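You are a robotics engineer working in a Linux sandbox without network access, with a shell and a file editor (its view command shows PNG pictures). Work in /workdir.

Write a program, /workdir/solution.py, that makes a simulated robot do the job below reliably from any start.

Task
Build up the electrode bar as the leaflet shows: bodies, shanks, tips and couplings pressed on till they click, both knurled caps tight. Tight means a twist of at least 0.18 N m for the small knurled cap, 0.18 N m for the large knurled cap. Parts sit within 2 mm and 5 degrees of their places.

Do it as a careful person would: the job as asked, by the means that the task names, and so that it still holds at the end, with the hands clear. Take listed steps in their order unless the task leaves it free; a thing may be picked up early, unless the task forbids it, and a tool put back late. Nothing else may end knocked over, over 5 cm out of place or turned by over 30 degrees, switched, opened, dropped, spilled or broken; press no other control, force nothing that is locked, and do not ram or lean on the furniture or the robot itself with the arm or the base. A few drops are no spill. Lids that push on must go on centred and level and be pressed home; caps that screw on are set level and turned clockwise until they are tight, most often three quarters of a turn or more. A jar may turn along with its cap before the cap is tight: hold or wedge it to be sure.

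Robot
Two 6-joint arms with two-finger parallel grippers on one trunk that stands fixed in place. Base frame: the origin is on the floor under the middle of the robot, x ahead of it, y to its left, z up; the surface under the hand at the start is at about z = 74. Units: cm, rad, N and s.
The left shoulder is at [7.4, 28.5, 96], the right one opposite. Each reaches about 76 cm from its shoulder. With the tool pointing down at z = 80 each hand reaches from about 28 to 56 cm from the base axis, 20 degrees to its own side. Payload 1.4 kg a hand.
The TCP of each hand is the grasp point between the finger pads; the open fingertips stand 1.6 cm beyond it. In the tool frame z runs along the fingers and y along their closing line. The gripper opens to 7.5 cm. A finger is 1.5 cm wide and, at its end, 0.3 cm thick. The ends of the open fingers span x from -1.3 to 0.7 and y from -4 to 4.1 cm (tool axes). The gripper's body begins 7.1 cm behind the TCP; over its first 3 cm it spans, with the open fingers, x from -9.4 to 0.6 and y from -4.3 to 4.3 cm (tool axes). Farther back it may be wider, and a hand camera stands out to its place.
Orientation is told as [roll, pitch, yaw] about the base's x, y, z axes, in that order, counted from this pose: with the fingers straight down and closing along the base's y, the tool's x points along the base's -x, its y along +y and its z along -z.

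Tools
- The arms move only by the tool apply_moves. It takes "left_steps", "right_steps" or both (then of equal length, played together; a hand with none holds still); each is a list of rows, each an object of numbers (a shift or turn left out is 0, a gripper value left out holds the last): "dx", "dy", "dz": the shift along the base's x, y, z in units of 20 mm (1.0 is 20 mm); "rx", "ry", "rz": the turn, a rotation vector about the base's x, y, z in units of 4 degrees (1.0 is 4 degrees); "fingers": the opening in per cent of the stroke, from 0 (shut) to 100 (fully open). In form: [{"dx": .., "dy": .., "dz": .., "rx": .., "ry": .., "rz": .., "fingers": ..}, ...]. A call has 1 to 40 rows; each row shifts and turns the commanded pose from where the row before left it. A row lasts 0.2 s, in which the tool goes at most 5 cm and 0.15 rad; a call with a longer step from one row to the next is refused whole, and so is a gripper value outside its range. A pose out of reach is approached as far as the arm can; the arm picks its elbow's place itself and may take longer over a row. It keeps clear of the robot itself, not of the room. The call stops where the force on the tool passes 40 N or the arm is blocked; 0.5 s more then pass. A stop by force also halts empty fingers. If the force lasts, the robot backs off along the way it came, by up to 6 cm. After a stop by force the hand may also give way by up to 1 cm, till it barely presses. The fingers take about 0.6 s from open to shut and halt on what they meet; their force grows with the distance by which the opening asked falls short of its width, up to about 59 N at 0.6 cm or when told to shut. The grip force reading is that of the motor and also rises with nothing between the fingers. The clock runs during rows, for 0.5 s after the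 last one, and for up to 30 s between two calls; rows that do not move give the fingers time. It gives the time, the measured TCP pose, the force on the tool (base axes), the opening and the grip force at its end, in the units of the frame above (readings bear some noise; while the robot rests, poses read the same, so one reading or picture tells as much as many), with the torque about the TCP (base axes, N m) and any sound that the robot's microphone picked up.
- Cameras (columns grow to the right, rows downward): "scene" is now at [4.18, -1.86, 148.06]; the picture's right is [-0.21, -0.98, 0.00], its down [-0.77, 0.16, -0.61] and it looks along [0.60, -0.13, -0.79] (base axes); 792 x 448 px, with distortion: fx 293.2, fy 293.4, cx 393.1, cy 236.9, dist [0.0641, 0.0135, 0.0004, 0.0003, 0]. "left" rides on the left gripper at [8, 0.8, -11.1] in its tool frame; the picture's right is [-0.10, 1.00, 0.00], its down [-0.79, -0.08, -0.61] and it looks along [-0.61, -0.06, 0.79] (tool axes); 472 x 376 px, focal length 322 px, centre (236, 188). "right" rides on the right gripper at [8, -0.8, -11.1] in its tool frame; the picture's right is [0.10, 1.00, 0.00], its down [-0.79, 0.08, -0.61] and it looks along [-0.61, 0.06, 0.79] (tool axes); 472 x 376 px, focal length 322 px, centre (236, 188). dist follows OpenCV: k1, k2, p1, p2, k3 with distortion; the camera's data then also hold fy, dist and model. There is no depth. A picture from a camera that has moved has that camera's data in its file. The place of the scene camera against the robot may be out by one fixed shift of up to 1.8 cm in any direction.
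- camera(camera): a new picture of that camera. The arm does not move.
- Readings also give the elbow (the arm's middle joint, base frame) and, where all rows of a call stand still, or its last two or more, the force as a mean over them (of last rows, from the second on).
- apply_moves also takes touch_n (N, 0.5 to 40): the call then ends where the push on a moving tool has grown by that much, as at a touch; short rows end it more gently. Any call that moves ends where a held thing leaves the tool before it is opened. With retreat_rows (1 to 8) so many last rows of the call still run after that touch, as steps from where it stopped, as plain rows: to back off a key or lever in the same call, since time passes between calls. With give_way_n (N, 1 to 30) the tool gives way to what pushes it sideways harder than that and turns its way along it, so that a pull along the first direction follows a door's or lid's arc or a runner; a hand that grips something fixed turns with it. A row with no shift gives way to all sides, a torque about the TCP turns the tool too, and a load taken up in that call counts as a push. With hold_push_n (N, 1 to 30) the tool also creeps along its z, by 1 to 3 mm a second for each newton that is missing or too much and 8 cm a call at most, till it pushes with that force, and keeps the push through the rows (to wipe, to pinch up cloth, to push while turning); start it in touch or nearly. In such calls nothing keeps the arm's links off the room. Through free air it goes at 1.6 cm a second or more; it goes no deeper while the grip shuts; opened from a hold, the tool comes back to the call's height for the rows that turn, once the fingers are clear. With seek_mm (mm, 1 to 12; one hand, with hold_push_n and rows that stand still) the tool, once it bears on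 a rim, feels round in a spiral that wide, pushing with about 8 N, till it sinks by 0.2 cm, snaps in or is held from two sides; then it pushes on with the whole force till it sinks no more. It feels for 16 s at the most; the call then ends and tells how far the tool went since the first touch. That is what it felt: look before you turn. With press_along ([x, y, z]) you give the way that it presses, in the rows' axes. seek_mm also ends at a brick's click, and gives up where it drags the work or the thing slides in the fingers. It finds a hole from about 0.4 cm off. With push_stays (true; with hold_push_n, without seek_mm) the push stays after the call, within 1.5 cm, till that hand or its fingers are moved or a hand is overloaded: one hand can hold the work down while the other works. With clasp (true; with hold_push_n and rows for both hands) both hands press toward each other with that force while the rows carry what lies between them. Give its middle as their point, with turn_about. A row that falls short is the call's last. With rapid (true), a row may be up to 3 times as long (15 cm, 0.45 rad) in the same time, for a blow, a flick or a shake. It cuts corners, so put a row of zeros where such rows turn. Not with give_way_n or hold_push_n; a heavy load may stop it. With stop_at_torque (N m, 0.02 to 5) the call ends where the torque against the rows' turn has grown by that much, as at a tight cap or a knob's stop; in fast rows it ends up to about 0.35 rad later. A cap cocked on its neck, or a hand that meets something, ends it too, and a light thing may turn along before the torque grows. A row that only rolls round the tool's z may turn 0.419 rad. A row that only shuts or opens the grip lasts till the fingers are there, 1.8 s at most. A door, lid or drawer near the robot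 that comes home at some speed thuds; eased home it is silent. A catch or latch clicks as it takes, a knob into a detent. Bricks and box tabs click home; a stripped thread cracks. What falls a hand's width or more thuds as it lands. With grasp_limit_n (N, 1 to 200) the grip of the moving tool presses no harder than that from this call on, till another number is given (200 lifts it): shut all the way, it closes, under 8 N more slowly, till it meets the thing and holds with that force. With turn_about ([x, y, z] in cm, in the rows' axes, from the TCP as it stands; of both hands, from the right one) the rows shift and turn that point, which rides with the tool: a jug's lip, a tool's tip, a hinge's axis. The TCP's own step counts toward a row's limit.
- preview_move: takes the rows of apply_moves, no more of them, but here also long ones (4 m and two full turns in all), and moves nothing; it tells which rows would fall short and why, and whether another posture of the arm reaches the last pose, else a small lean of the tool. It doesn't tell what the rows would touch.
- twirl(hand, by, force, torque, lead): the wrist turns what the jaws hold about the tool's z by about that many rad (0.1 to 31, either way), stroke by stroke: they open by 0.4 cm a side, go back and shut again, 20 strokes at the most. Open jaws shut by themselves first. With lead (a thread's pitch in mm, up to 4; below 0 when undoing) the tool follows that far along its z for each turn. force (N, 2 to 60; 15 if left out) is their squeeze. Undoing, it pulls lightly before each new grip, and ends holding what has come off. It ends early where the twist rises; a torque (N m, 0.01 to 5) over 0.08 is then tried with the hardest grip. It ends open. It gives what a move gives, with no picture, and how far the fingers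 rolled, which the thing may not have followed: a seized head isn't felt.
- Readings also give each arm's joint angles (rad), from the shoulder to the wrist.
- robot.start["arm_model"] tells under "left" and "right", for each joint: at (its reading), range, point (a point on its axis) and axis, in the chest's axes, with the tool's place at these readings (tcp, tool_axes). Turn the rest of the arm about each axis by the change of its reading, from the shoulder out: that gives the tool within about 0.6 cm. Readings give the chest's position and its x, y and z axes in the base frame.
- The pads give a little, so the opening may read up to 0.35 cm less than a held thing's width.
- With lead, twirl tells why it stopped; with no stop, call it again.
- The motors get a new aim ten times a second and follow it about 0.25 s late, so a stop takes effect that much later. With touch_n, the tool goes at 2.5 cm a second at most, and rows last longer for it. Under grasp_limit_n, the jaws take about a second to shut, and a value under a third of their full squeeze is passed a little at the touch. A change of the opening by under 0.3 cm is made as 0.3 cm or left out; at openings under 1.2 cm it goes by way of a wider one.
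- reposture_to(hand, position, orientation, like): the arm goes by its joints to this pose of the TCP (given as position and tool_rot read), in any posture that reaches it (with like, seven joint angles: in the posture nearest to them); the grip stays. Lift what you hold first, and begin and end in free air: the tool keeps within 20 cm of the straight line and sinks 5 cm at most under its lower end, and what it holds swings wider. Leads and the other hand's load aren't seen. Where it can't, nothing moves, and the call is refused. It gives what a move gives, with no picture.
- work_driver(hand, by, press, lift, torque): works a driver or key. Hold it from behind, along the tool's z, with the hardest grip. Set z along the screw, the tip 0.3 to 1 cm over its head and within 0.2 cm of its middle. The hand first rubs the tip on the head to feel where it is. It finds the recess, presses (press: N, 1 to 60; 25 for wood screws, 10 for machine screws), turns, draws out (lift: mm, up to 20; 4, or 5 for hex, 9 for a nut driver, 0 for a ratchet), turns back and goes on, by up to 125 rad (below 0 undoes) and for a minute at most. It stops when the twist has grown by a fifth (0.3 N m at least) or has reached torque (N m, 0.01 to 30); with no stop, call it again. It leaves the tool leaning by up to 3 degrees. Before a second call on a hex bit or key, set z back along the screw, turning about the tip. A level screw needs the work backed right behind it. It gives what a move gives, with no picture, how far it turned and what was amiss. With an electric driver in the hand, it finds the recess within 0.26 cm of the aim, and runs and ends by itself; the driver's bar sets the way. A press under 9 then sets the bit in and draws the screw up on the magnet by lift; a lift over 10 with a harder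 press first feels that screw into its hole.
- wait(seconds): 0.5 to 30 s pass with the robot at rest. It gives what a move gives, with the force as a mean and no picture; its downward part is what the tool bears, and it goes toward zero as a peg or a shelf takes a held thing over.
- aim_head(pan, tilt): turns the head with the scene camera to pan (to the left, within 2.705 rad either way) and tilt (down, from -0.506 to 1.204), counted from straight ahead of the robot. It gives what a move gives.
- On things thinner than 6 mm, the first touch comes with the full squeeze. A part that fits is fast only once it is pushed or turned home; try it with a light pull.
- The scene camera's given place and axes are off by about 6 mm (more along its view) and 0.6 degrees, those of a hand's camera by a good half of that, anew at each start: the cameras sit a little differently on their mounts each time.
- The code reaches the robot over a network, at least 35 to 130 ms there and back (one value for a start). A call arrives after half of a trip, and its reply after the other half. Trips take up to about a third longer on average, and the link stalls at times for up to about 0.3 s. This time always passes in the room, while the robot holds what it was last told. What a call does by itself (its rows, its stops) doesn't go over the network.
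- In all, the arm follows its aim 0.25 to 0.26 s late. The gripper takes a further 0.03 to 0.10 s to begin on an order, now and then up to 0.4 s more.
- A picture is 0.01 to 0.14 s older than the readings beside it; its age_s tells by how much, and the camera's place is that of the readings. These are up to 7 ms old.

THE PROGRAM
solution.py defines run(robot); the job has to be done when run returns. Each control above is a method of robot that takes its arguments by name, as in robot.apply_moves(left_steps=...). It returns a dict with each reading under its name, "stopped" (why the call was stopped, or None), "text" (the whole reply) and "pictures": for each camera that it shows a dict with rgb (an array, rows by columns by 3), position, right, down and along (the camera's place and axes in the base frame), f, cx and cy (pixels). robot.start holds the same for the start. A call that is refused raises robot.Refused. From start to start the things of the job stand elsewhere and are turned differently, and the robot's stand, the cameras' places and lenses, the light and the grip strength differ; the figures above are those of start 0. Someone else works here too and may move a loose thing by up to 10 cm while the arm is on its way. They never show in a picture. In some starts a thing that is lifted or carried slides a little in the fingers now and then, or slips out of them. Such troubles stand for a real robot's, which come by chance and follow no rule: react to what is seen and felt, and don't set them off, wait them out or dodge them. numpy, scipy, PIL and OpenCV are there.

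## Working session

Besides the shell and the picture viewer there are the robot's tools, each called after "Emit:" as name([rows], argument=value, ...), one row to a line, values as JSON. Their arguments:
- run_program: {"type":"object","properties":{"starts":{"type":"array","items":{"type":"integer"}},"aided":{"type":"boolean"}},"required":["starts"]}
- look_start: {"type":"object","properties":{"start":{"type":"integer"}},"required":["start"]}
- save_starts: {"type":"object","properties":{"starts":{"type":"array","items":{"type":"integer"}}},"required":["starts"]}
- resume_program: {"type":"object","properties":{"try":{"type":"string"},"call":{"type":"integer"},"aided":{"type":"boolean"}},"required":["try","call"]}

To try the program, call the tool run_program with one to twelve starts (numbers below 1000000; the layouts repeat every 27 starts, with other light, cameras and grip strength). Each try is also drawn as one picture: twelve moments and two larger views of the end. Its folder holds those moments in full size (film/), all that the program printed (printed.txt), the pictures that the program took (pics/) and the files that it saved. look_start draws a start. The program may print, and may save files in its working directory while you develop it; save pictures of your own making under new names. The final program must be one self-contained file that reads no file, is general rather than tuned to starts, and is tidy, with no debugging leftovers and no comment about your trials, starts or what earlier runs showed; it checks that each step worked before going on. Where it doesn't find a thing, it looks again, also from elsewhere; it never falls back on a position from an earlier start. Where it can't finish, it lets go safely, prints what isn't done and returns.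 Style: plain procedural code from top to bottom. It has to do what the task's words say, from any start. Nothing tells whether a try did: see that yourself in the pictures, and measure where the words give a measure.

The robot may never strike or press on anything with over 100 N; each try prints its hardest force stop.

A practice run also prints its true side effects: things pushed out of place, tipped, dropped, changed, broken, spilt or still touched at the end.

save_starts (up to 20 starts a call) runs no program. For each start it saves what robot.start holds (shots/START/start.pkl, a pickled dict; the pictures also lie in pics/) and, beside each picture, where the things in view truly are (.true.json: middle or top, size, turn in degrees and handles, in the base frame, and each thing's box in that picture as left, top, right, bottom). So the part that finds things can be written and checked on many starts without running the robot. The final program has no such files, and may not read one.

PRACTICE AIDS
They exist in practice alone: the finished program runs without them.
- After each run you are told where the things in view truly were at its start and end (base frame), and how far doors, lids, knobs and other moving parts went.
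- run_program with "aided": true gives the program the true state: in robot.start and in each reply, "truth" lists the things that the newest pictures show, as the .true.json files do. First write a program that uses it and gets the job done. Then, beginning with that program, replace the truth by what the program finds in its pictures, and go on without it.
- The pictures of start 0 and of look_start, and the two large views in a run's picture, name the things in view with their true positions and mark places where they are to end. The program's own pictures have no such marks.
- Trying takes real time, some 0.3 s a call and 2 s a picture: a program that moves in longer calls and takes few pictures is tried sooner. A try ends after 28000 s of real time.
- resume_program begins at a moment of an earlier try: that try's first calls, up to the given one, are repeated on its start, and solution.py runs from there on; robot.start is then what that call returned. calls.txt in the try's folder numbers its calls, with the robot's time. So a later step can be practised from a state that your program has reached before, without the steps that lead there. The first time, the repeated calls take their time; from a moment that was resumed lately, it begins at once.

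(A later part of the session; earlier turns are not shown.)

```bash
cd /workdir; cat src/p4_room.py src/p5_plan.py
```

```text
# ---------------------------------------------------------------------------------------------- room to move

MAP_CORNER, MAP_CELL, MAP_SIZE = np.array([10.0, -85.0]), 0.2, (450, 800)
MAP_RINGS = np.array([0, 0.2, 0.4, 0.6, 1.0, 1.4, 2.0])


def surface(piece, spacing):
    """Points spread over a convex piece."""
    shares = np.array([(i, j, 12 - i - j) for i in range(13) for j in range(13 - i)]) / 12
    points = np.vstack([piece, (shares @ piece[ConvexHull(piece).simplices]).reshape(-1, 3)])
    kept = []
    while len(points):
        kept.append(points[0])
        points = points[np.linalg.norm(points - points[0], axis=1) > 0.8 * spacing]
    return np.array(kept)


def hand_point_table():
    """Points on the shut hand: x, y, z, the side to which they open, and the room that they need."""
    rows = []
    for i, piece in enumerate(hand_pieces(0, True)):
        spacing, margin = (0.55, 0.12) if i < 2 else (1.2, 0.4) if i < 4 or i > 8 else (2.0, 0.7)
        rows += [(*point, (1 - 2 * (i % 2)) * (i < 6), margin) for point in surface(piece, spacing)]
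    return np.array(rows)


HAND_POINTS = hand_point_table()


def hand_points(gap):
    return HAND_POINTS[:, :3] + np.multiply.outer(gap, np.outer(HAND_POINTS[:, 3], [0, 0.5, 0])), HAND_POINTS[:, 4]


def carried(pos, rot, points):
    """Points given in a frame, for one pose of it or an array of poses."""
    return pos[..., None, :] + points @ np.swapaxes(rot, -1, -2)


def map_bench(without=()):
    """Maps the height of all that stands on the bench, and the highest within some distances."""
    heights = np.zeros(MAP_SIZE, np.float32)
    standing = [thing for thing in THINGS.values() if thing['state'] not in ('lost', 'held') and thing['name'] not in without]
    for piece in bar_pieces() + [piece for thing in standing for piece in pieces_of(dict(thing, sunk=0.0))]:
        cells = (piece[:, :2] - MAP_CORNER) / MAP_CELL
        low, high = np.clip([np.floor(cells.min(0)), np.ceil(cells.max(0)) + 1], 0, MAP_SIZE).astype(int)
        places = np.stack(np.meshgrid(*map(np.arange, low, high), indexing='ij'), -1) * MAP_CELL + MAP_CORNER
        sides, faces = ConvexHull(piece[:, :2]).equations, ConvexHull(piece).equations
        faces = faces[faces[:, 2] > 0.05]
        inside = (places @ sides[:, :2].T + sides[:, 2] < 0.05).all(-1)
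        top = ((places @ faces[:, :2].T + faces[:, 3]) / -faces[:, 2]).min(-1)
        window = heights[low[0]:high[0], low[1]:high[1]]
        window[:] = np.maximum(window, top * inside)
    WORLD['heights'] = np.stack([grown(heights, round(ring / MAP_CELL)) for ring in MAP_RINGS], -1)


def heights_at(points):
    index = np.clip(np.rint((points[..., :2] - MAP_CORNER) / MAP_CELL).astype(int), 0, np.array(MAP_SIZE) - 1)
    return index[..., 0], index[..., 1]


def in_sight(points, eyes):
    """Which points are not hidden from these eyes by what stands on the bench."""
    between = [points + step * unit(eyes - points) for step in (1.5, 3, 5)]
    return np.all([on_ray[..., 2] > WORLD['heights'][(*heights_at(on_ray), 0)] for on_ray in between], axis=0)


def room_of(points, margins):
    """For each point, how much more room it has than it needs: to the things, and to the bench."""
    rows, columns = heights_at(points)
    near = points[..., 2] < WORLD['heights'][rows, columns, -1] + 2
    above = points[near][:, 2:] - WORLD['heights'][rows[near], columns[near]]
    distance = np.full(near.shape, 2.0)
    distance[near] = np.hypot(np.maximum(above, 0), np.r_[0, MAP_RINGS[1:] + MAP_RINGS[:-1]] / 2).min(1) + 0.3 * np.minimum(above[:, 0], 0)
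    return np.array([distance, points[..., 2] - TABLE]) - margins


def hand_room(pos, rot, gap, load=None):
    points, margins = hand_points(gap)
    if load is not None:
        extra = carried(*load['grasp'], np.vstack(load['pieces'])[::3])
        points, margins = np.vstack([points, extra]), np.r_[margins, np.full(len(extra), 0.3)]
    return room_of(carried(pos, rot, points), margins).min(-1)


def room_between_hands(pos, rot, gap, other_gap):
    """The spare room of a hand at poses given in the other hand's tool frame."""
    points, margins = hand_points(gap)
    points = carried(pos, rot, points).astype(np.float32)
    planes = [np.unique(ConvexHull(piece).equations.round(4), axis=0).astype(np.float32) for piece in hand_pieces(other_gap, True)]
    return (np.min([(points @ faces[:, :3].T + faces[:, 3]).max(-1) for faces in planes], axis=0) - margins).min(-1)


def room_between_arms(hand, q, other_q):
    """The spare room between the arms' links."""
    links = []
    for name, angles in ((hand, q), (OTHER[hand], other_q)):
        _, rot, joints, _ = true_chain(name, angles)
        ends = np.vstack([joints[1:5], joints[4] + 6 * rot[:, 2]])
        links.append(np.vstack([np.linspace(a, b, 5) for a, b in zip(ends, ends[1:])]))
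    return np.linalg.norm(links[0][:, None] - links[1], axis=2).min() - 13


def relative(frame, pos, rot):
    """Poses as seen from a frame."""
    return (pos - frame[0]) @ frame[1], frame[1].T @ rot


def compose(frame, pos, rot):
    return frame[0] + (frame[1] @ pos[..., None])[..., 0], frame[1] @ rot


def inverted(pos, rot):
    return -pos @ rot, rot.T


def backed(pos, rot, distance):
    """Tool poses drawn back along the fingers."""
    return pos - distance * rot[..., 2], rot


def room_on_the_way(hand, stations, gap):
    """The spare room at the poses that the hand passes as its joints move evenly from station to station."""
    other = ARM[OTHER[hand]]
    angles = [readings_for(hand, *station) for station in stations]
    angles = np.vstack([np.linspace(a, b, int(np.abs(b - a).max() / 0.04) + 2) for a, b in zip(angles, angles[1:])])
    pos, rot = (np.array(column) for column in zip(*(true_chain(hand, q)[:2] for q in angles)))
    room = np.minimum(*hand_room(pos, rot, gap, THINGS.get(ARM[hand]['held'])))
    if np.linalg.norm(pos - pose(OTHER[hand])[0], axis=1).min() < 50:
        room = np.minimum(room, room_between_hands(*relative(pose(OTHER[hand]), pos, rot), gap, other['gap']))
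    return np.minimum(room, [room_between_arms(hand, q, other['q']) for q in angles])


def parking(hand):
    return np.array([20, 48 * SIDE[hand], 100.0]), tool_rotation(0.5 * SIDE[hand])


def lifted(hand, station):
    """Stations above or behind a station that the arm reaches, the nearest first."""
    pos, rot = station
    inward = unit(np.array([6, 30 * SIDE[hand], pos[2]]) - pos)
    options = [pos + shift for shift in (6 * UP, -6 * rot[:, 2], 6 * UP + 5 * inward, 12 * UP + 4 * inward, 10 * UP + 12 * inward)]
    return [[]] + [[(option, rot)] for option in options if ease(hand, option, rot) > -0.2]


def shunned(hand, pos, rot):
    """A cost for poses like those in which something has gone wrong."""
    return sum(3 * (np.linalg.norm((pos - at)[:, :2], axis=1) < 5) * np.exp(-2 * ((rot - turned) ** 2).sum((1, 2)))
               for name, at, turned in WORLD['failed'] if name == hand)


def travel(hand, pos, rot, gap=None):
    """Takes the hand to a pose by a way that is clear."""
    start, goal = pose(hand), (pos, rot)
    WORLD['aim'] = (hand, pos, rot)
    wide = max(ARM[hand]['gap'], gap or 0)
    home = [(np.array([30, 22 * SIDE[hand], 96.0]), tool_rotation(-0.3 * SIDE[hand]))]
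    ways = [first + between + last for between in ([], home) for first in lifted(hand, start) for last in lifted(hand, goal)]
    best = (-np.inf, [])
    for way in sorted(ways, key=lambda way: len(way) + 3 * any(station is home[0] for station in way)):
        room = room_on_the_way(hand, [start, *way, goal], wide)
        needed = np.minimum(1.0, np.minimum(room[0] + 0.15 * np.arange(len(room)), room[-1] + 0.15 * np.arange(len(room))[::-1]))
        best = max(best, ((room - needed).min(), way), key=lambda option: option[0])
        if best[0] > -0.1:
            break
    if best[0] < -0.8:
        raise Trouble(f'the {hand} hand has no clear way')
    angles = [ARM[hand]['q']] + [readings_for(hand, *station) for station in (*best[1], goal)]
    ARM[hand]['trim'] = np.zeros(6)
    must(play(hand, [step for a, b in zip(angles, angles[1:]) for step in jointwise(hand, a, b)] + [command_for(hand, angles[-1])], gap))


def park(hand):
    if np.linalg.norm(pose(hand)[0] - parking(hand)[0]) > 4:
        travel(hand, *parking(hand))


def viewpoint(hand, points, distance, earlier=(), gap=0.0):
    """The tool pose from which the hand's camera shows these points best, and from another side than before."""
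    yaw, lean, roll, ray = (a.ravel() for a in np.meshgrid(np.arange(-160, 161, 16), np.arange(-24, 49, 12), (-15, 0, 15), (0.25, 0.45)))
    rot = tool_rotation(*np.radians([yaw, lean, roll]))
    rays = (rot @ np.stack([-np.sin(ray), 0 * ray, np.cos(ray)], -1)[..., None])[..., 0]
    mount, target = ARM[hand]['mount'], points.mean(0)
    rot, rays, far = np.tile(rot, (3, 1, 1)), np.tile(rays, (3, 1)), np.repeat([1, 1.25, 1.6], len(rot))
    eyes = target - distance * far[:, None] * rays
    pos = eyes - rot @ mount[0]
    reached = (ease(hand, pos, rot) > 0.2) & (pos[:, 0] > 20)
    pos, rot, rays, far, eyes = (a[reached] for a in (pos, rot, rays, far, eyes))
    camera = dict(WORLD['lens'][hand], pos=mount[0], rot=mount[1])
    mask = grown(paint(np.zeros(camera['size'], np.uint8), camera, hand_pieces(gap, False)), 10)
    shown = unmasked(framed(mask), project(camera, (points - pos[:, None]) @ rot)) & in_sight(points, eyes[:, None])
    cost = 5 * (1 - shown.mean(1)) + 2 * (far - 1) + 3 * np.maximum(0.8 + rays[:, 2], 0) + shunned(hand, pos, rot)
    cost += 0.15 * np.linalg.norm(readings_for(hand, pos, rot) - ARM[hand]['q'], axis=1)
    for view in earlier:
        cost += 1.2 * np.exp(-(np.linalg.norm(rays - unit(target - view['pos']), axis=1) / 0.4) ** 2)
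        cost += 0.5 * np.exp(-(np.linalg.norm(rot[:, :, 1] - view['tools'][view['name']][1][:, 1], axis=1) / 0.7) ** 2) if view['name'] == hand else 0
    for i in np.argsort(cost)[:200]:
        if min(hand_room(pos[i], rot[i], max(gap, 3), THINGS.get(ARM[hand]['held']))) > 1.0 and pos[i][2] > TABLE + 7:
            return pos[i], rot[i]
    raise Trouble(f'the {hand} hand finds no place to look from')


# ---------------------------------------------------------------------------------------------- planning

BACK_OFF = 3.5
REGRIP_COST = 2.0
CHANCE = np.random.default_rng(0)
SLANTS = np.radians([0, 10, 20, 30, 40, 48, 55, 68, 90, 112, 125, 138, -12, -25, -40, -48, -55, -68, -90, -112, -125, -138])
ALL_ROUND, LEVEL = np.radians(np.arange(0, 360, 10)), np.radians([90, -90])
PAD = np.array([[0.5, 0, 1.6], [-0.65, 0, 1.6], [-3.1, 0, -1.2], [0.6, 0, -1.2]])


def grip_drum(thing):
    """The stretch of a part that the fingers take: its low end, its high end and its radius."""
    return thing['drums'][-1] - [0, 0.4, 0] if 'pin' in thing['name'] else max(thing['drums'], key=lambda drum: drum[2])


def grasps_of(thing):
    """The ways to hold a part: its pose in the tool frame, the slant of its axis there, and a cost."""
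    low, high, radius = grip_drum(thing)
    axis_points = np.arange(low + 0.025, high, 0.05)
    grasps = []
    for slant in SLANTS:
        rot = about(1, slant + np.pi)
        across = rot[:, 0] * np.sign(rot[2, 0])
        overhang = ((PAD[:2] - [-0.15, 0, 1.6]) @ across).max()
        steep = abs(slant) > 0.8
        for beyond in np.unique(np.minimum((0.85, 0.6, 0.3), thing['radius'] - 0.15)) if steep else (0.7,):
            options = []
            for level in np.arange(high + 0.2, low - 0.1, -max(0.25, (high - low) / 12)):
                pos = np.array([-0.15, 0, 1.6 - ((beyond - overhang) / across[2] if steep else 0.62)]) - level * rot[:, 2]
                x, _, z = (pos + axis_points[:, None] * rot[:, 2]).T
                touching = axis_points[(z < 1.6) & (x < 0.5) & (x > -0.6 - 0.9 * (1.55 - z))]
                clear = 'pin' not in thing['name'] or ((PAD - pos) @ rot[:, 2]).min() > low + 0.1
                if len(touching) >= (12 if radius > 0.5 else 6) and touching.max() - level < 2.6 and clear:
                    cost = 2.5 * max(0, 1.35 - 0.05 * len(touching))
                    cost += steep * (0.2 * abs(touching.mean() - thing['length'] / 2) + 2 * max(0.7 - beyond, 0))
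                    options.append(dict(pose=(pos, rot), slant=slant, level=level, width=2 * radius, cost=cost))
            if options:
                best = int(np.argmin([option['cost'] + 0.01 * abs(option['level'] - high + 1.2) for option in options]))
                grasps += [options[i] for i in sorted({0, best // 3, 2 * best // 3, best, (best + len(options)) // 2})]
    return grasps


def present_grasp(thing):
    return dict(pose=thing['grasp'], slant=np.inf, level=0.0, width=ARM[holder_of(thing)]['gap'] + 0.1, cost=0.0)


def askew(grasp):
    return abs(grasp[1][1, 2]) > 0.2


def holds(hand, places, grasps, lift, turns=ALL_ROUND, dip=0.0):
    """For each place of a part, each grasp and each turn round its axis: the cost, the tool's pose and the opening.

    The hand must be able to lift the part by so much, and its shut fingers must have room to dip by so much.
    """
    frames = np.array([place['rot'] if place['rot'][2, 2] > 0.9 else axis_frame(place['rot'][:, 2]) for place in places])[:, None, None] @ about(2, turns)
    shift, spin = (np.array(column)[:, None] for column in zip(*(inverted(*grasp['pose']) for grasp in grasps)))
    pos, rot = compose((np.array([place['pos'] for place in places])[:, None, None], frames), shift, spin)
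    cost, gaps = np.full(pos.shape[:3], np.inf), np.zeros(pos.shape[:3])
    index = np.nonzero((rot[..., 2, 2] < -0.5) & (np.abs(rot[..., 2, 1]) < 0.4))
    spare_reach = np.minimum(ease(hand, pos[index], rot[index]), ease(hand, pos[index] + lift * UP, rot[index]) + 0.1)
    index, spare_reach = tuple(i[spare_reach > 0] for i in index), spare_reach[spare_reach > 0]
    p, r, width = pos[index], rot[index], np.array([grasp['width'] for grasp in grasps])[index[1]]
    base = 2 * np.maximum(1 - spare_reach, 0) ** 2 + 2 * (1 + r[:, 2, 2]) + 6 * r[:, 2, 1] ** 2 + shunned(hand, p, r)
    todo = np.ones(len(p), bool)
    for spare, extra in ((1.3, 0), (0.7, 0.8)):
        gap = np.maximum(width + spare, 1.3)
        things, bench = np.full((2, len(p)), -1.0)
        things[todo], bench[todo] = hand_room(p[todo], r[todo], gap[todo])
        clear = (things > 0) & (bench > 0)
        things[clear] = np.minimum(things[clear], hand_room(*backed(p[clear], r[clear], 0.5 * BACK_OFF), gap[clear])[0])
        things[clear] = np.minimum(things[clear], hand_room(p[clear] - dip * UP, r[clear], width[clear])[0] + 0.15)
        total = base + extra + 5 * np.maximum(0.6 - things, 0) ** 2 + 3 * np.maximum(0.25 - bench, 0)
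        better = (things > 0) & (bench > 0) & (total < cost[index])
        chosen = tuple(i[better] for i in index)
        cost[chosen], gaps[chosen] = total[better], gap[better]
        todo = (np.minimum(things, 3 * bench) > -0.4) & (np.minimum(things, 3 * bench) < 0.3)
    return dict(hand=hand, grasps=grasps, cost=cost + np.array([[grasp['cost']] for grasp in grasps]), pos=pos, rot=rot, gap=gaps)


def hold_in(table, place, grasp, turn_index=None):
    """One hold out of a table, at its best turn unless one is given."""
    at = place, grasp, table['cost'][place, grasp].argmin() if turn_index is None else turn_index
    return dict(hand=table['hand'], grasp=table['grasps'][grasp], cost=table['cost'][at], gap=table['gap'][at],
                tool=(table['pos'][at], table['rot'][at]))


def shifting_hold(hand, thing):
    """A hold that only serves to get a part out of a tight spot or in from afar. It may be askew or by the ends.

    It is bred from random ones: the tool's yaw, lean and roll, a point of the part's axis and its place on the pads.
    """
    skin = carried(thing['pos'], thing['rot'], np.vstack([surface(piece, 0.3) for piece in thing['pieces']]))
    axis = thing['rot'][:, 2]
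    lowest = max(thing['sunk'], 1.7 * ('pin' in thing['name'] and axis[2] > 0.8)) + 0.5
    low, high = np.array([(-4, -0.6, -0.8, lowest, -1.0, 0.1), (4, 1.15, 0.8, thing['length'] - 0.3, 0.4, 1.2)])
    tries = CHANCE.uniform(low, high, (60000, 6))
    for scatter in (0.06, 0.04, 0.03, 0.02, 0.01, 0):
        rot = tool_rotation(*tries[:, :3].T)
        pos = thing['pos'] + tries[:, 3:4] * axis - tries[:, 4:5] * rot[..., 0] - (1.6 - tries[:, 5:]) * rot[..., 2]
        spare_reach = np.minimum(ease(hand, pos, rot), ease(hand, pos + lift_of(thing) * UP, rot))
        kept = np.flatnonzero(spare_reach > -0.3)[:2500]
        if not len(kept):
            return dict(cost=np.inf)
        tries, pos, rot, spare_reach = tries[kept], pos[kept], rot[kept], spare_reach[kept]
        x, y, z = np.moveaxis((skin - pos[:, None]) @ rot, -1, 0)
        between = (z < 1.6) & (x < 0.7) & (x > -0.85 - 0.9 * (1.6 - z))
        sides = np.array([(y * between).min(1), (y * between).max(1)])
        pos, width = pos + sides.mean(0)[:, None] * rot[..., 1], np.ptp(sides, axis=0)
        room = np.min([*hand_room(pos, rot, width + 0.8), *hand_room(*backed(pos, rot, 2), width + 0.8), STROKE - 0.8 - width], axis=0)
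        grip = np.min([tries[:, 5], 0.5 - tries[:, 4], (tries[:, 4] + 0.6 + 0.9 * tries[:, 5]) / 1.35], axis=0)
        skew = np.arcsin(np.minimum(np.abs(rot[..., 1] @ axis), 1))
        cost = (2 * np.maximum(1 - spare_reach, 0) ** 2 + 8 * np.maximum(0.5 - room, 0) ** 2 + 30 * np.maximum(-room, 0)
                + 20 * np.maximum(0.5 - grip, 0) ** 2 + 2 * np.sin(2 * skew) + (0.5 + 20 * abs(axis[2])) * skew
                + 6 * rot[:, 2, 1] ** 2 + 0.3 * np.abs(tries[:, 3] - thing['length'] / 2) + shunned(hand, pos, rot))
        order = np.argsort(cost)[:60]
        tries = np.vstack([tries[order], np.clip(CHANCE.normal(np.tile(tries[order], (25, 1)), scatter * (high - low)), low, high)])
    i = order[0]
    print('  shifting', hand, 'reach %.2f room %.2f grip %.2f skew %.0f width %.1f' % (spare_reach[i], room[i], grip[i], np.degrees(skew[i]), width[i]), fmt(np.degrees(tries[0, :3])), fmt(tries[0, 3:]))  #D
    grasp = dict(pose=relative((pos[i], rot[i]), thing['pos'], thing['rot']), slant=np.nan, level=tries[0, 3], width=width[i])
    return dict(hand=hand, grasp=grasp, cost=cost[i] if room[i] > -0.11 else np.inf, gap=width[i] + 0.8, tool=(pos[i], rot[i]))


def free_places(thing):
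    """The part at poses in which it could rest on the bench with room round it, and a cost for each."""
    grid = np.stack(np.meshgrid(np.arange(27, 68, 3.0), np.arange(-57, 57, 3.0)), -1).reshape(-1, 2)
    inside = -(grid @ WORLD['floor'][:, :2].T + WORLD['floor'][:, 2]).max(1)
    taken = cv2.distanceTransform((WORLD['heights'][..., 0] == 0).astype(np.uint8), cv2.DIST_L2, 3) * MAP_CELL
    room = taken[heights_at(grid)] - thing['length'] / 2
    costs = 0.2 * np.maximum(5 - inside, 0) + 0.25 * np.maximum(4 - room, 0) + 0.008 * np.linalg.norm(grid - middle_of(thing)[:2], axis=1)
    spots = [i for i in np.argsort(costs) if inside[i] > 0 and room[i] > 1.5][:90]
    rests = [(rot, height, 3.0 * stands(thing)) for rot, height in thing['rests'][1::2]]
    rests += [(about(2, yaw), thing['length'] / 2, 0.0) for yaw in ALL_ROUND[:18:2] if stands(thing)]
    places = [placed(thing, np.r_[grid[i], TABLE + height], rot) for i in spots for rot, height, _ in rests]
    return places, np.array([costs[i] + extra for i in spots for *_, extra in rests])


def lever(pos, rot):
    """How far the wrist's first joint is to the side of a tool that pushes down."""
    return np.linalg.norm((rot @ (WRIST_TO_TCP + [0, 0, WRIST]))[..., :2], axis=-1)


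def pressing_hold(thing):
    """The hold in which a part on the bar is best pushed down."""
    map_bench([thing['name']])
    grasps, options = [grasp for grasp in grasps_of(thing) if abs(grasp['slant']) < 0.9], []
    for hand in ARM:
        table = holds(hand, [thing], grasps, 0, dip=0.6)
        table['cost'] += 0.25 * lever(table['pos'], table['rot'])
        options.append(hold_in(table, 0, table['cost'][0].min(1).argmin()))
    return min(options, key=lambda hold: hold['cost'])


def turning_hold(thing):
    """The hold from which a cap is best turned clockwise, and the angle of the stroke."""
    map_bench([thing['name']])
    grasps, options = [grasp for grasp in grasps_of(thing) if abs(grasp['slant']) < 0.6], []
    for hand in ARM:
        table = holds(hand, [thing], grasps, 0, dip=0.6)
        for steps in (3, 6, 9, 12):
            worst = np.max([np.roll(table['cost'][0], i, 1) for i in range(steps + 1)], axis=0)
            worst += np.array([[2 * abs(grasp['slant']) + 12 / steps] for grasp in grasps])
            hold = hold_in(table, 0, *np.unravel_index(worst.argmin(), worst.shape))
            options.append((dict(hold, cost=worst.min()), ALL_ROUND[steps]))
    return min(options, key=lambda option: option[0]['cost'])


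def lift_of(thing):
    """How far a part must be lifted to come free."""
    seat = seat_of(thing['name'])
    return 2 + (seat['entries'][0] if np.linalg.norm((thing['pos'] - seat['pos'])[:2]) < 1 else thing['sunk'])


def plan(thing, seat, holder):
    """The next leg of the cheapest way to get a part to its seat: the hold that takes it, the one that leaves it, and where."""
    map_bench([thing['name']])
    grasps = grasps_of(thing) + ([present_grasp(thing)] if holder else [])
    picks = [holds(hand, [thing], grasps, lift_of(thing)) for hand in ARM]
    finals = [holds(hand, [seat], grasps, seat['entries'][0] + 1.5, dip=0.4) for hand in ARM]
    pick_cost, final_cost = (np.array([table['cost'][0].min(1) for table in tables]) for tables in (picks, finals))
    if holder:
        pick_cost[:] = np.inf
        pick_cost[list(ARM).index(holder), -1] = 0
        final_cost[:, -1] += np.inf if askew(thing['grasp']) else 0
    h, g = np.unravel_index(np.argmin(pick_cost + final_cost), pick_cost.shape)
    best = dict(cost=pick_cost[h, g] + final_cost[h, g], pick=hold_in(picks[h], 0, g), drop=hold_in(finals[h], 0, g), place=None)
    if best['cost'] > pick_cost.min() + final_cost.min() + REGRIP_COST + 1:
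        places, place_cost = free_places(thing)
        resting = np.min([holds(hand, places[::13], grasps, 2, LEVEL)['cost'].min((0, 2)) for hand in ARM], axis=0)
        slants = np.array([grasp['slant'] for grasp in grasps])
        scores = [np.where(slants == slant, cost + np.minimum(resting, 20), np.inf) for cost in (*pick_cost, *final_cost) for slant in set(slants)]
        useful = sorted({int(score.argmin()) for score in scores if np.isfinite(score.min())})
        tables = [holds(hand, places, [grasps[g] for g in useful], 2, LEVEL) for hand in ARM]
        rest_cost = np.array([table['cost'].min(2) for table in tables])
        to_go = (rest_cost + final_cost[:, None, useful]).min((0, 2))
        for _ in range(3):
            leaving = rest_cost + (to_go + place_cost)[:, None] + REGRIP_COST
            to_go = np.minimum(to_go, (rest_cost + leaving.min(1, keepdims=True)).min((0, 2)))
        total = leaving + pick_cost[:, None, useful]
        h, p, g = np.unravel_index(np.argmin(total), total.shape)
        if total[h, p, g] < best['cost']:
            best = dict(cost=total[h, p, g], pick=hold_in(picks[h], 0, useful[g]), drop=hold_in(tables[h], p, g), place=places[p])
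    if not holder and best['cost'] > final_cost.min() + 8:
        shift = min((shifting_hold(hand, thing) for hand in ARM), key=lambda hold: hold['cost'])
        if shift['cost'] + 2 < best['pick']['cost'] or np.isinf(best['cost']):
            best.update(cost=shift['cost'], pick=shift)
    return best
```

```bash
cd /workdir; cat src/p7_act.py
```

```text
# ---------------------------------------------------------------------------------------------- handling

def raised(station, height):
    return station[0] + height * UP, station[1]


def track(thing):
    """Sets a held part's pose from its hand's."""
    thing['pos'], thing['rot'] = compose(pose(holder_of(thing)), *thing['grasp'])
    return thing


def tool_for(thing, grasp, near):
    """The tool pose that holds the part by this grasp, turned round its axis as little as can be from a given one."""
    axis = (near[1] @ grasp[1])[:, 2]
    tilt = np.cross(axis, thing['rot'][:, 2])
    rot = turn(unit(tilt) * angle_between(axis, thing['rot'][:, 2])) @ near[1]
    return thing['pos'] - rot @ grasp[0], rot


def between_fingers(tool, thing):
    """The part's pose in the tool frame, once the fingers have centred it. Taken askew, it is likely to stay so."""
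    pos, rot = relative(tool, thing['pos'], thing['rot'])
    if askew((pos, rot)):
        return pos, rot
    return pos * [1, 0, 1], about(1, np.arctan2(rot[0, 2], rot[2, 2]))


def slipped_out(thing):
    return ARM[holder_of(thing)]['gap'] < 2 * thing['drums'][:, 2].min() - 0.35


def measure_held(thing, view, least=0.0):
    """Finds how a part sits in the fingers, from the picture of the hand that holds it. A change under the least is none."""
    if slipped_out(thing):
        raise Trouble(f"the {thing['name']} has slipped out")
    tool = view['tools'][view['name']]
    track(thing)
    mask = clutter(view, thing)[0]
    if thing['colour'] != 'ceramic':
        mask &= ~arm_mask(view, 4) | grown(mask & ~arm_mask(view, 4), 6)
    both = np.kron(np.eye(2), tool[1])
    prior = both @ spread(0.25, 0.08, 0.25, 0.01, 0.05, 0.01) @ both.T
    guesses = [thing, refine(thing, view, prior, (0.4, 0.25, 0.15), mask)]
    found = max((sharpen(guess, view, prior, thing, 0 * mask) for guess in guesses), key=lambda guess: guess['fit'])
    print('  held %.2f' % found['fit'], fmt(change_of(thing, found)[:3] @ tool[1]), '%.1fdeg' % np.degrees(change_of(thing, found)[3:] @ tool[1][:, 1]), off_truth(found), snap(view, found))  #D
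    if found['fit'] > 0.5 and np.linalg.norm(found['pos'] - thing['pos']) >= least:
        thing['grasp'] = relative(tool, found['pos'], found['rot'])


def take(thing, hold):
    """Shuts a hand on a part, after a last look at it from between the fingers."""
    hand, arm = hold['hand'], ARM[hold['hand']]
    park(OTHER[hand])
    map_bench()
    travel(hand, *backed(*hold['tool'], BACK_OFF), hold['gap'])
    reach(hand, *backed(*hold['tool'], BACK_OFF), 0.3)
    view = photograph(hand)
    if thing['state'] == 'loose':
        found = refine(thing, view, resting_prior(thing, 0.2))
        fit = found['fit']  #D
        if found['fit'] < 0.5:
            print('  take failed', fit, snap(view, found))  #D
            thing['examined'] = False
            raise Trouble(f"the {thing['name']} isn't between the fingers")
        found = sharpen(found, view, resting_prior(thing, 0.2), thing, arm_mask(view))
        print('  take %.2f %.2f' % (fit, found['fit']), fmt(change_of(thing, found)[:3]), off_truth(found), snap(view, found))  #D
    else:
        found = dict(thing, **dict(zip(('pos', 'rot'), compose(local_bar(view), *relative(WORLD['bar'], thing['pos'], thing['rot'])))))
    tool = tool_for(found, hold['grasp']['pose'], hold['tool'])
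    reach(hand, *backed(*tool, 1.5), 0.2, step=1.0)
    reach(hand, *tool, 0.15, step=0.8)
    grasp = between_fingers(pose(hand), found)
    rough, width = np.isnan(hold['grasp']['slant']), hold['grasp']['width']
    must(stay(hand, 1, 0.0, grasp_limit_n=20 if askew(grasp) else 200))
    show(hand, 'shut %.2f' % width, tool)  #D
    if not (2 * thing['drums'][:, 2].min() if rough else width) - 0.3 < arm['gap'] < width + 0.3 + rough:
        thing.update(examined=False, upset=True, state='lost' if arm['gap'] < 0.3 else thing['state'])
        back_away(hand, hold['gap'])
        raise Trouble(f"the fingers didn't close on the {thing['name']}")
    thing['grasp'] = grasp
    arm.update(held=thing['name'], bearing=grasp[0] + grasp[1] @ thing['middle'])


def loosen(hand, gap, push=0.0):
    """Eases off to a light push and opens the fingers."""
    arm = ARM[hand]
    arm.update(weight=-push, trim=np.zeros(6))
    eased = command_for(hand, arm['q'])
    play(hand, straight(arm['command'], eased, 1.0) + [eased])
    stay(hand, 1, gap)
    arm['weight'] = 0.0


def back_away(hand, gap, push=0.0):
    """Lets go and draws the fingers back."""
    ARM[hand]['held'] = None
    loosen(hand, gap, push)
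    move(hand, *backed(*pose(hand), BACK_OFF), step=1.0)


def pick(thing, hold):
    hand = hold['hand']
    take(thing, hold)
    height = lift_of(thing)
    thing.update(state='held', sunk=0.0)
    ARM[hand]['weight'] = weight_of(thing)
    must(move(hand, *raised(pose(hand), height), step=0.8, pause=2))
    measure_held(thing, photograph(hand))


def set_down(thing, hold, place):
    """Puts a held part on the bench, to be taken anew."""
    hand = hold['hand']
    travel(hand, *raised(hold['tool'], 2))
    reach(hand, *raised(hold['tool'], 2), 0.3)
    measure_held(thing, photograph(hand))
    tool = tool_for(place, thing['grasp'], hold['tool'])
    reach(hand, *raised(tool, 0.7), 0.2, step=0.8)
    must(move(hand, *raised(tool, -0.5), step=0.3, pause=1))
    show(hand, 'down', tool)  #D
    middle = middle_of(track(thing))
    thing.update(placed(thing, np.r_[middle[:2], middle_of(place)[2]], place['rot']), state='loose', examined=False)
    thing['upset'] |= askew(thing['grasp']) or stands(thing)
    back_away(hand, hold['gap'])


def local_bar(view):
    """The bar's pose as a hand's picture shows it. Near this posture it cancels what the arm's model misses."""
    mask = arm_mask(view, 4)
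    for thing in THINGS.values():
        if thing['state'] != 'lost' and thing['name'] != 'leaflet':
            mask |= grown(paint(np.zeros_like(mask), view, pieces_of(track(thing) if holder_of(thing) else thing)), 4)
    camera = sight_bar(view, mask)
    if camera is None:
        print('  no sighting')  #D
        return WORLD['bar']
    calibrate()
    place_view(view)
    return compose((view['pos'], view['rot']), *inverted(camera['pos'], camera['rot']))


CAP_PITCH, TIGHT = 0.15, 0.3
SEARCH = sorted(((0.17 * (i + j / 2), 0.15 * j) for i, j in product(range(-5, 6), repeat=2)), key=lambda at: np.hypot(at[0] / 1.4, at[1]))[:25]


def bear_down(hand, station, force):
    """Pushes straight down with about this force, at a pose in which the held part is stopped."""
    arm = ARM[hand]
    weight, arm['weight'] = arm['weight'], -force
    command = command_for(hand, readings_for(hand, *station))
    arm['weight'] = weight
    return play(hand, straight(arm['command'], command, 0.7) + [command] * 4)


def snug(thing):
    return thing['name'].endswith(('tip', 'coupling'))


def peck(thing, hold, seat, entry):
    """Lowers a held part from just over a rim. Gives how high over its seat it stops. A snug one needs a push to start."""
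    hand = hold['hand']
    tool = tool_for(seat, thing['grasp'], hold['tool'])
    reach(hand, *raised(tool, entry + 0.55), 0.08, thing['grasp'][0], 0.8)
    before = track(thing)['pos'] - seat['pos']  #D
    must(move(hand, *raised(tool, max(entry - 1.0, -0.3)), step=0.25, pause=1))
    if snug(thing):
        must(bear_down(hand, pose(hand), 6))
        must(bear_down(hand, pose(hand), 11))
    print('  peck', entry, fmt((seat['pos'] - seat_of(thing['name'])['pos'])[:2]), 'from', fmt(before), 'to', fmt(track(thing)['pos'] - seat['pos']), 'F', fmt(ARM[hand]['force']))  #D
    return track(thing)['pos'][2] - seat['pos'][2]


def draw_up(thing, seat, entry):
    """Lifts a held part straight off a rim, and looks whether it has shifted in the fingers."""
    hand = holder_of(thing)
    ARM[hand]['trim'] = np.zeros(6)
    must(move(hand, *raised(pose(hand), max(entry + 0.6 - (track(thing)['pos'] - seat['pos'])[2], 0.4)), step=0.8, pause=1))
    measure_held(thing, photograph(hand), 0.13)


def insert(thing, hold):
    """Lowers a held part into or onto its place. Where it meets a rim, it is tried a little to each side."""
    hand = hold['hand']
    _, _, entries, fastening = STEPS[thing['name']]
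    travel(hand, *raised(hold['tool'], entries[0] + 1.3))
    reach(hand, *raised(hold['tool'], entries[0] + 1.3), 0.3)
    view = photograph(hand)
    seat = seat_of(thing['name'], local_bar(view))
    print('  seat', fmt(seat['pos'] - seat_of(thing['name'])['pos']), fmt(np.degrees(seat['rot'][:2, 2])))  #D
    measure_held(thing, view)
    ahead = unit(np.cross(hold['tool'][1][:, 1], UP))
    aside = np.cross(UP, ahead)
    for entry in entries:
        limit = entry - 0.45
        if snug(thing):
            limit = peck(thing, hold, dict(seat, pos=seat['pos'] + 0.6 * aside), entry) - 0.28
            draw_up(thing, seat, entry)
        for x, y in SEARCH:
            aim = dict(seat, pos=seat['pos'] + x * ahead + y * aside)
            if peck(thing, hold, aim, entry) < limit or clicks_owed() < 0:
                break
            draw_up(thing, seat, entry)
        else:
            draw_up(thing, seat, entries[0] + 0.7)
            raise Trouble(f"the {thing['name']} doesn't go in")
        seat = aim
    if not snug(thing):
        must(move(hand, *raised(tool_for(seat, thing['grasp'], hold['tool']), -0.5), step=0.4, pause=1))
    print('  in', fmt(track(thing)['pos'] - seat['pos']), 'F', fmt(ARM[hand]['force']))  #D
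    thing.update(seat_of(thing['name']), state='set')
    if fastening != 'press' or lever(*pose(hand)) > 8:
        back_away(hand, hold['gap'])
        photograph(hand)  #D
        print('  left', off_truth(thing))  #D


def check(thing):
    """Looks whether a part that sits loose is right down in its place. If it stands higher, it is to be taken again."""
    hand, views = WORLD['aim'][0], []
    lifts = np.arange(0, thing['entries'][0] + 0.3, 0.6)
    scores = np.zeros(len(lifts))
    for _ in range(3):
        points = np.vstack(pieces_of(thing))[::7]
        views.append(look(hand, points + 0.5 * UP, 17, views) if views else photograph(hand))
        seat = seat_of(thing['name'], local_bar(views[-1]))
        guesses = [dict(seat, pos=seat['pos'] + lift * UP, sunk=max(seat['sunk'] - lift, 0.0)) for lift in lifts]
        found = [refine(guess, views[-1], spread(.08, .08, .08, .02, .02, .1), (0.25, 0.15, 0.15), arm_mask(views[-1])) for guess in guesses]
        scores += [guess['fit'] * (guess['seen'] > 0.3) for guess in found]
        print('  check', fmt([g['fit'] for g in found]), '%.2f' % found[0]['seen'], fmt(change_of(seat, found[0])[:3]), off_truth(thing), snap(views[-1], found[0]))  #D
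        if scores[0] > 0.55 * len(views) and scores[0] > scores[1:].max() + 0.08:
            return
    best = int(scores.argmax())
    if scores[best] < 1.2:
        thing.update(state='lost', upset=True)
    elif best:
        thing.update(found[best], state='stuck')
    if thing['state'] != 'set':
        raise Trouble(f"the {thing['name']} isn't down in its place")


def clicks_owed():
    return sum(THINGS[name]['state'] == 'mounted' and step[3] == 'press' for name, step in STEPS.items()) - WORLD['clicks']


def push_home(thing):
    """Pushes a part straight down, harder and harder, till no click is missing."""
    if not holder_of(thing):
        take(thing, pressing_hold(thing))
    hand = holder_of(thing)
    station = pose(hand)
    r0 = ARM[hand]['read'][0]; print('  lever %.1f reach %.1f' % (lever(*station), np.linalg.norm(station[0][:2] - [6, 30 * SIDE[hand]])))  #D
    for force in (10, 15, 19, 23, 27, 30, 33, 36):
        if clicks_owed() < 0:
            break
        reply = bear_down(hand, station, force)
        print('  press', force, fmt(ARM[hand]['force']), fmt(reply[hand + '_moment']), 'moved', fmt(ARM[hand]['read'][0] - r0))  #D
        if reply['stopped'] or np.linalg.norm(ARM[hand]['force']) > 35:
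            break
    ARM[hand]['q'] = readings_for(hand, *station)
    back_away(hand, 2 * grip_drum(thing)[2] + 1.2, 2.0)
    photograph(hand)  #D
    print('  left', off_truth(thing))  #D


def press(thing):
    """Presses a part on till it clicks, and others again if one has popped loose. At a second failure it is taken off."""
    if holder_of(thing) or clicks_owed() >= 0:
        push_home(thing)
    tops = {step[0]: THINGS[name] for name, step in STEPS.items() if THINGS[name]['state'] == 'mounted' and step[3]}
    tops.pop(STEPS[thing['name']][0], None)
    for top in sorted(tops.values(), key=lambda top: np.linalg.norm(top['pos'] - thing['pos'])):
        if WORLD['popped'] and clicks_owed() >= 0 and thing.get('pressed'):
            push_home(top)
    if clicks_owed() >= 0:
        thing['pressed'] = thing.get('pressed', 0) + 1
        if thing['pressed'] % 2 == 0:
            thing['state'] = 'stuck'
        raise Trouble(f"the {thing['name']} didn't click")
    WORLD['popped'] = False


def advance(thing):
    """Does the next thing that a part needs."""
    if thing['state'] == 'lost':
        find_again(thing)
    elif thing['state'] == 'set':
        {'press': press, 'screw': screw, None: check}[STEPS[thing['name']][3]](thing)
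        thing['state'] = 'mounted'
    elif thing['state'] == 'loose' and not thing.get('examined'):
        examine(thing)
    else:
        leg = plan(thing, seat_of(thing['name']), holder_of(thing))
        print('  plan', described(leg))  #D
        if np.isinf(leg['cost']):
            raise Trouble(f"there is no way to bring the {thing['name']} to its place")
        if thing['state'] != 'held':
            pick(thing, leg['pick'])
        elif leg['place'] is None:
            insert(thing, leg['drop'])
        else:
            set_down(thing, leg['drop'], leg['place'])


def recover(thing):
    """After a step that failed: finds out whether a held part is still there, and gets the hand clear."""
    hand = holder_of(thing)
    if hand and slipped_out(thing):
        track(thing).update(state='lost', upset=True)
        ARM[hand].update(held=None, weight=0.0)
    elif hand and thing['state'] == 'held':
        move(hand, *raised(pose(hand), 1.5), step=0.8, pause=2)
        measure_held(thing, photograph(hand))
    for hand, arm in ARM.items():
        if arm['held'] and THINGS[arm['held']]['state'] != 'held':
            back_away(hand, arm['gap'] + 1.2)


def mount(thing):
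    """Sees a part through to its place. What goes wrong is tried again in another way, but not for ever."""
    step, troubles = advance, []
    for _ in range(70):
        try:
            if thing['state'] == 'set': save(thing['name'] + ' set')  #D
            step(thing)
            step = advance
        except Trouble as trouble:
            print('  TROUBLE', trouble, WORLD['robot'].n)  #D
            WORLD['failed'].append(WORLD['aim'])
            step, troubles = recover, troubles + [trouble]
        if thing['state'] == 'mounted':
            return
        if len(troubles) > 8:
            raise troubles[-1]
    raise Trouble(f"the {thing['name']} doesn't get to its place")


def screw(thing):
    """Turns a cap clockwise, stroke by stroke. Where the twist rises, it goes on by small steps till the cap is tight."""
    hold, stroke = turning_hold(thing)
    print('  turning', hold['hand'], np.degrees(hold['grasp']['slant']), hold['grasp']['level'], hold['cost'], np.degrees(stroke))  #D
    take(thing, hold)
    hand, arm = hold['hand'], ARM[hold['hand']]
    pos, rot = pose(hand)
    axis = pos + rot @ arm['bearing']
    angles = np.arange(0, stroke, 0.05)
    twist = 0.0
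    for _ in range(int(5 * 2 * np.pi / stroke)):
        arc = [(axis + spin @ (pos - axis), spin @ rot) for spin in about(2, -angles)]
        arm['weight'] = -4.0
        commands = [command_for(hand, readings_for(hand, *station)) for station in arc]
        play(hand, commands[:1])
        if play(hand, commands[::2] + commands[-1:], stop_at_torque=TIGHT)['stopped']:
            done = int(-turn_vector(pose(hand)[1] @ rot.T)[2] / 0.05)
            for command in commands[done + 1:done + 11]:
                twist = max(twist, play(hand, [command] * 3)[hand + '_moment'][2])
                print('    twist', twist, fmt(arm['force']))  #D
                if twist > 1.4 * TIGHT:
                    break
        turned = -turn_vector(pose(hand)[1] @ rot.T)[2]
        thing['turned'] = thing.get('turned', 0.0) + turned
        print('  stroke %.0f %.0f' % (np.degrees(turned), np.degrees(thing['turned'])), fmt(arm['force']), '%.2f' % (pose(hand)[0] - pos)[2])  #D
        if twist > 1.15 * TIGHT:
            break
        loosen(hand, hold['gap'])
        follow(hand, arc[int(turned / 0.05)::-3])
        pos = pos - CAP_PITCH * turned / (2 * np.pi) * UP
        reach(hand, pos, rot, 0.15)
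        must(stay(hand, 1, 0.0))
    back_away(hand, hold['gap'])
    photograph(hand)  #D
    print('  left', off_truth(thing), true_of(thing['name']))  #D
    if twist < TIGHT:
        raise Trouble(f"the {thing['name']} doesn't get tight")


# ---------------------------------------------------------------------------------------------- the job

def clear_away(hand):
    """Puts what a hand still holds on the bench, and takes the hand out of the way."""
    thing = THINGS.get(ARM[hand]['held'])
    map_bench()
    if thing and thing['state'] == 'held' and not slipped_out(thing):
        places, costs = free_places(thing)
        table = holds(hand, places, [present_grasp(thing)], 2, LEVEL)
        costs = costs + table['cost'][:, 0].min(1)
        if np.isfinite(costs.min()):
            set_down(thing, hold_in(table, costs.argmin(), 0), places[costs.argmin()])
    if ARM[hand]['held']:
        back_away(hand, ARM[hand]['gap'] + 1.2)
    park(hand)


def run(robot):
    wake(robot)
    try:
        survey()
        report(); save('survey')  #D
        for name in STEPS:
            print('==', name, 't', robot.t)  #D
            mount(THINGS[name])
            save(name)  #D
    except (Trouble, robot.Refused) as trouble:
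        print('Stopped:', trouble)
    for hand in ARM if 'heights' in WORLD else ():
        try:
            clear_away(hand)
        except (Trouble, robot.Refused) as trouble:
            print(f"The {hand} hand isn't parked:", trouble)
    undone = [name for name in STEPS if THINGS[name]['state'] != 'mounted']
    print('Not done: ' + ', '.join(undone) if undone else 'The electrode bar is built.')
    final()  #D
```

```bash
cd /workdir; cat src/p6_look.py
```

```text
# ---------------------------------------------------------------------------------------------- looking round

def wake(robot):
    WORLD.update(robot=robot, lens={}, clicks=0, popped=False, failed=[], sweeps=0)
    for name, shape in SHAPES.items():
        THINGS[name] = dict(shape, name=name, state='lost', pos=np.zeros(3), rot=np.eye(3), sunk=0.0, upset=False)
    for hand in SIDE:
        ARM[hand] = dict(offset=np.zeros(6), shift=np.zeros(3), slack=np.zeros(6), trim=np.zeros(6), mount=nominal_mount(hand),
                         sightings=[], calibrated=False, held=None, weight=0.0, bearing=np.zeros(3))
    note(robot.start)
    for hand, arm in ARM.items():
        arm['command'] = arm['read']
        view = make_view(hand, robot.start['pictures'][hand])
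        WORLD['lens'][hand] = dict(f=view['f'], centre=view['centre'], dist=None, size=view['image'].shape[:2])
        fit_mount(hand, [view])


def look(hand, points, distance, earlier=(), gap=0.0):
    """Takes a picture of these points with an empty hand."""
    park(OTHER[hand])
    for _ in range(4):
        station = viewpoint(hand, points, distance, earlier, gap)
        try:
            travel(hand, *station, gap)
        except Trouble:
            WORLD['failed'].append(WORLD['aim'])
            continue
        stay(hand, 1)
        return photograph(hand)
    raise Trouble(f"the {hand} hand can't get to a place to look from")


def patch(middle, half):
    """Points on the bench round a place."""
    steps = np.linspace(-half, half, 5)
    return np.array([(middle[0] + x, middle[1] + y, TABLE + 1.5) for x in steps for y in steps])


def nearer_hand(point):
    return 'left' if point[1] > 0 else 'right'


def find_furniture(scene):
    """Finds the leaflet and the holders in a picture from the head."""
    place_view(scene)
    for name in FURNITURE:
        THINGS[name]['state'] = 'lost'
    for name in FURNITURE:
        search([name], [scene])
    map_bench()


def calibrate_hand(hand):
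    """Looks at the bar from several sides to learn where the hand truly is. Gives the pictures."""
    arm, views = ARM[hand], []
    line = np.stack(np.meshgrid((-3, 3), np.linspace(-16, 16, 9), [BAR_TOP]), -1).reshape(-1, 3)
    for distance, gap in ((33, 7.5), (28, 1.4), (26, 3.5), (26, 1.4), (30, 1.4), (34, 1.4)):
        near = line[line[:, 1] * SIDE[hand] > (-20 if distance > 29 else -5)]
        views.append(look(hand, carried(*WORLD['bar'], near), distance, views, gap))
        fit_mount(hand, views)
        place_view(views[-1])
        sight_bar(views[-1], arm_mask(views[-1], 6))
        calibrate()
        arm['calibrated'] = len(arm['sightings']) > 1
        if len(arm['sightings']) > 3:
            return views
    raise Trouble(f"the {hand} hand can't be calibrated")


def shows(view, points):
    """Which of these points a picture shows well."""
    near = np.linalg.norm(points - view['pos'], axis=1) < 48
    return near & unmasked(framed(arm_mask(view, 10)), project(view, points)) & in_sight(points, view['pos'])


def sweep(hand, views):
    """Adds pictures till each free spot of the bench on this hand's side is in two of them."""
    x, y = np.meshgrid(np.arange(29, 77, 2.5), WORLD['bar'][0][1] + np.arange(-47.5, 46, 2.5))
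    spots = np.stack([x, y, np.full(x.shape, TABLE + 1.2)], -1).reshape(-1, 3)
    spots = spots[(spots[:, 1] * SIDE[hand] > 0) & in_reach(spots, 72)]
    spots = spots[WORLD['heights'][(*heights_at(spots), 2)] < TABLE + 1]
    near = np.linalg.norm(spots[:, None] - spots, axis=2) < 13
    shown = [shows(view, spots) for view in views]
    need = 2.0 - sum(shown, np.zeros(len(spots)))
    for _ in range(12):
        wanted = near @ np.maximum(need, 0) ** 2
        if wanted.max() < 7:
            return
        chosen = near[wanted.argmax()] & (need > 0)
        earlier = [view for view, seen in zip(views, shown) if seen[chosen].mean() > 0.5]
        views.append(look(hand, spots[chosen], (30, 25, 35)[WORLD['sweeps'] % 3], earlier))
        shown.append(shows(views[-1], spots))
        need -= np.maximum(shown[-1], 0.4 * chosen)


def review(view):
    """Loose things are lost where a picture shows the bare bench in their place, and nothing of their colour near it."""
    bare = evidence(view, 'bench') > 0
    for thing in THINGS.values():
        distance = np.linalg.norm(middle_of(thing) - view['pos'])
        if thing['state'] == 'loose' and thing['name'] != 'leaflet' and distance < 36 and in_picture(view, middle_of(thing), -2):
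            area = paint(np.zeros(bare.shape, np.uint8), view, pieces_of(thing))
            left = (evidence(view, thing['colour']) > 0)[grown(area, int(view['f'] / distance)) > 0].sum()
            if bare[area > 0].mean() > 0.6 and left < 0.25 * area.sum():
                print('  review lost', thing['name'], off_truth(thing), snap(view, thing))  #D
                thing['state'] = 'lost'


def look_round():
    """Turns the head till it sees the bar. Gives that picture."""
    for pan in (-0.1, -0.5, 0.3):
        note(WORLD['robot'].aim_head(pan=pan, tilt=0.98))
        scene = photograph('scene')
        if find_bar(scene):
            return scene
    raise Trouble('the bar is nowhere to be seen')


def survey():
    """Calibrates both hands and finds everything on the bench."""
    for hand in ('right', 'left'):
        must(play(hand, jointwise(hand, ARM[hand]['q'], readings_for(hand, *parking(hand)))))
    scene, views = look_round(), []
    find_furniture(scene)
    for hand in ARM:
        views += calibrate_hand(hand)
        for view in views:
            place_view(view)
        find_furniture(scene)
        sweep(hand, views)
    for name in FURNITURE:
        THINGS[name].update(settle(THINGS[name], views + [scene]))
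    search(list(STEPS), views)
    found = [middle_of(thing)[:2] for thing in THINGS.values() if thing['state'] == 'loose' and thing['name'] != 'leaflet']
    WORLD['floor'] = ConvexHull(np.vstack(found + [bar_pieces()[1][:, :2]])).equations
    map_bench()


def lost_things():
    return [name for name, thing in THINGS.items() if thing['state'] == 'lost' and name != 'leaflet']


def find_again(thing):
    """Looks for a lost thing where it was last, then round that place, then all over the bench."""
    last = middle_of(THINGS['black holder'] if 'tube' in thing['name'] and not thing['pos'].any() else thing)
    views = []
    map_bench()
    for half, distance in ((6, 22), (12, 32), (12, 28)) if last[0] > 20 else ():
        views.append(look(nearer_hand(last), patch(last, half), distance, views))
        review(views[-1])
        thing['upset'] |= len(views) == 3
        search(lost_things(), views)
        if thing['state'] != 'lost':
            return
    for hand in ARM:
        park(hand)
    find_furniture(photograph('scene'))
    WORLD['sweeps'] += 1
    for hand in (nearer_hand(last), OTHER[nearer_hand(last)]):
        sweep(hand, views)
        thing['upset'] |= WORLD['sweeps'] > 1
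        search(lost_things(), views)
        if thing['state'] != 'lost':
            return
    raise Trouble(f"the {thing['name']} is nowhere to be seen")


def examine(thing):
    """Takes close looks at a loose part, till it is plain how it lies. If it isn't there, it is lost."""
    views = []
    for _ in range(3):
        map_bench()
        points = np.vstack(pieces_of(thing))[::7]
        views.append(look(nearer_hand(points[0]), points + 0.3 * UP, 19, views))
        review(views[-1])
        found = settle(thing, views)
        print('  examine', fmt(middle_of(found)), 'fit %.2f seen %.2f lead %.2f' % (found['fit'], found['seen'], found['lead']), off_truth(found), snap(views[-1], found))  #D
        plain = found['fit'] > 0.5 and found['seen'] > 0.4
        if plain:
            thing.update(found, state='loose', examined=True)
        if found['lead'] > 0.1 if plain else found['seen'] > 0.4:
            break
    if not plain:
        thing['state'] = 'lost'
    search(lost_things(), views)
```

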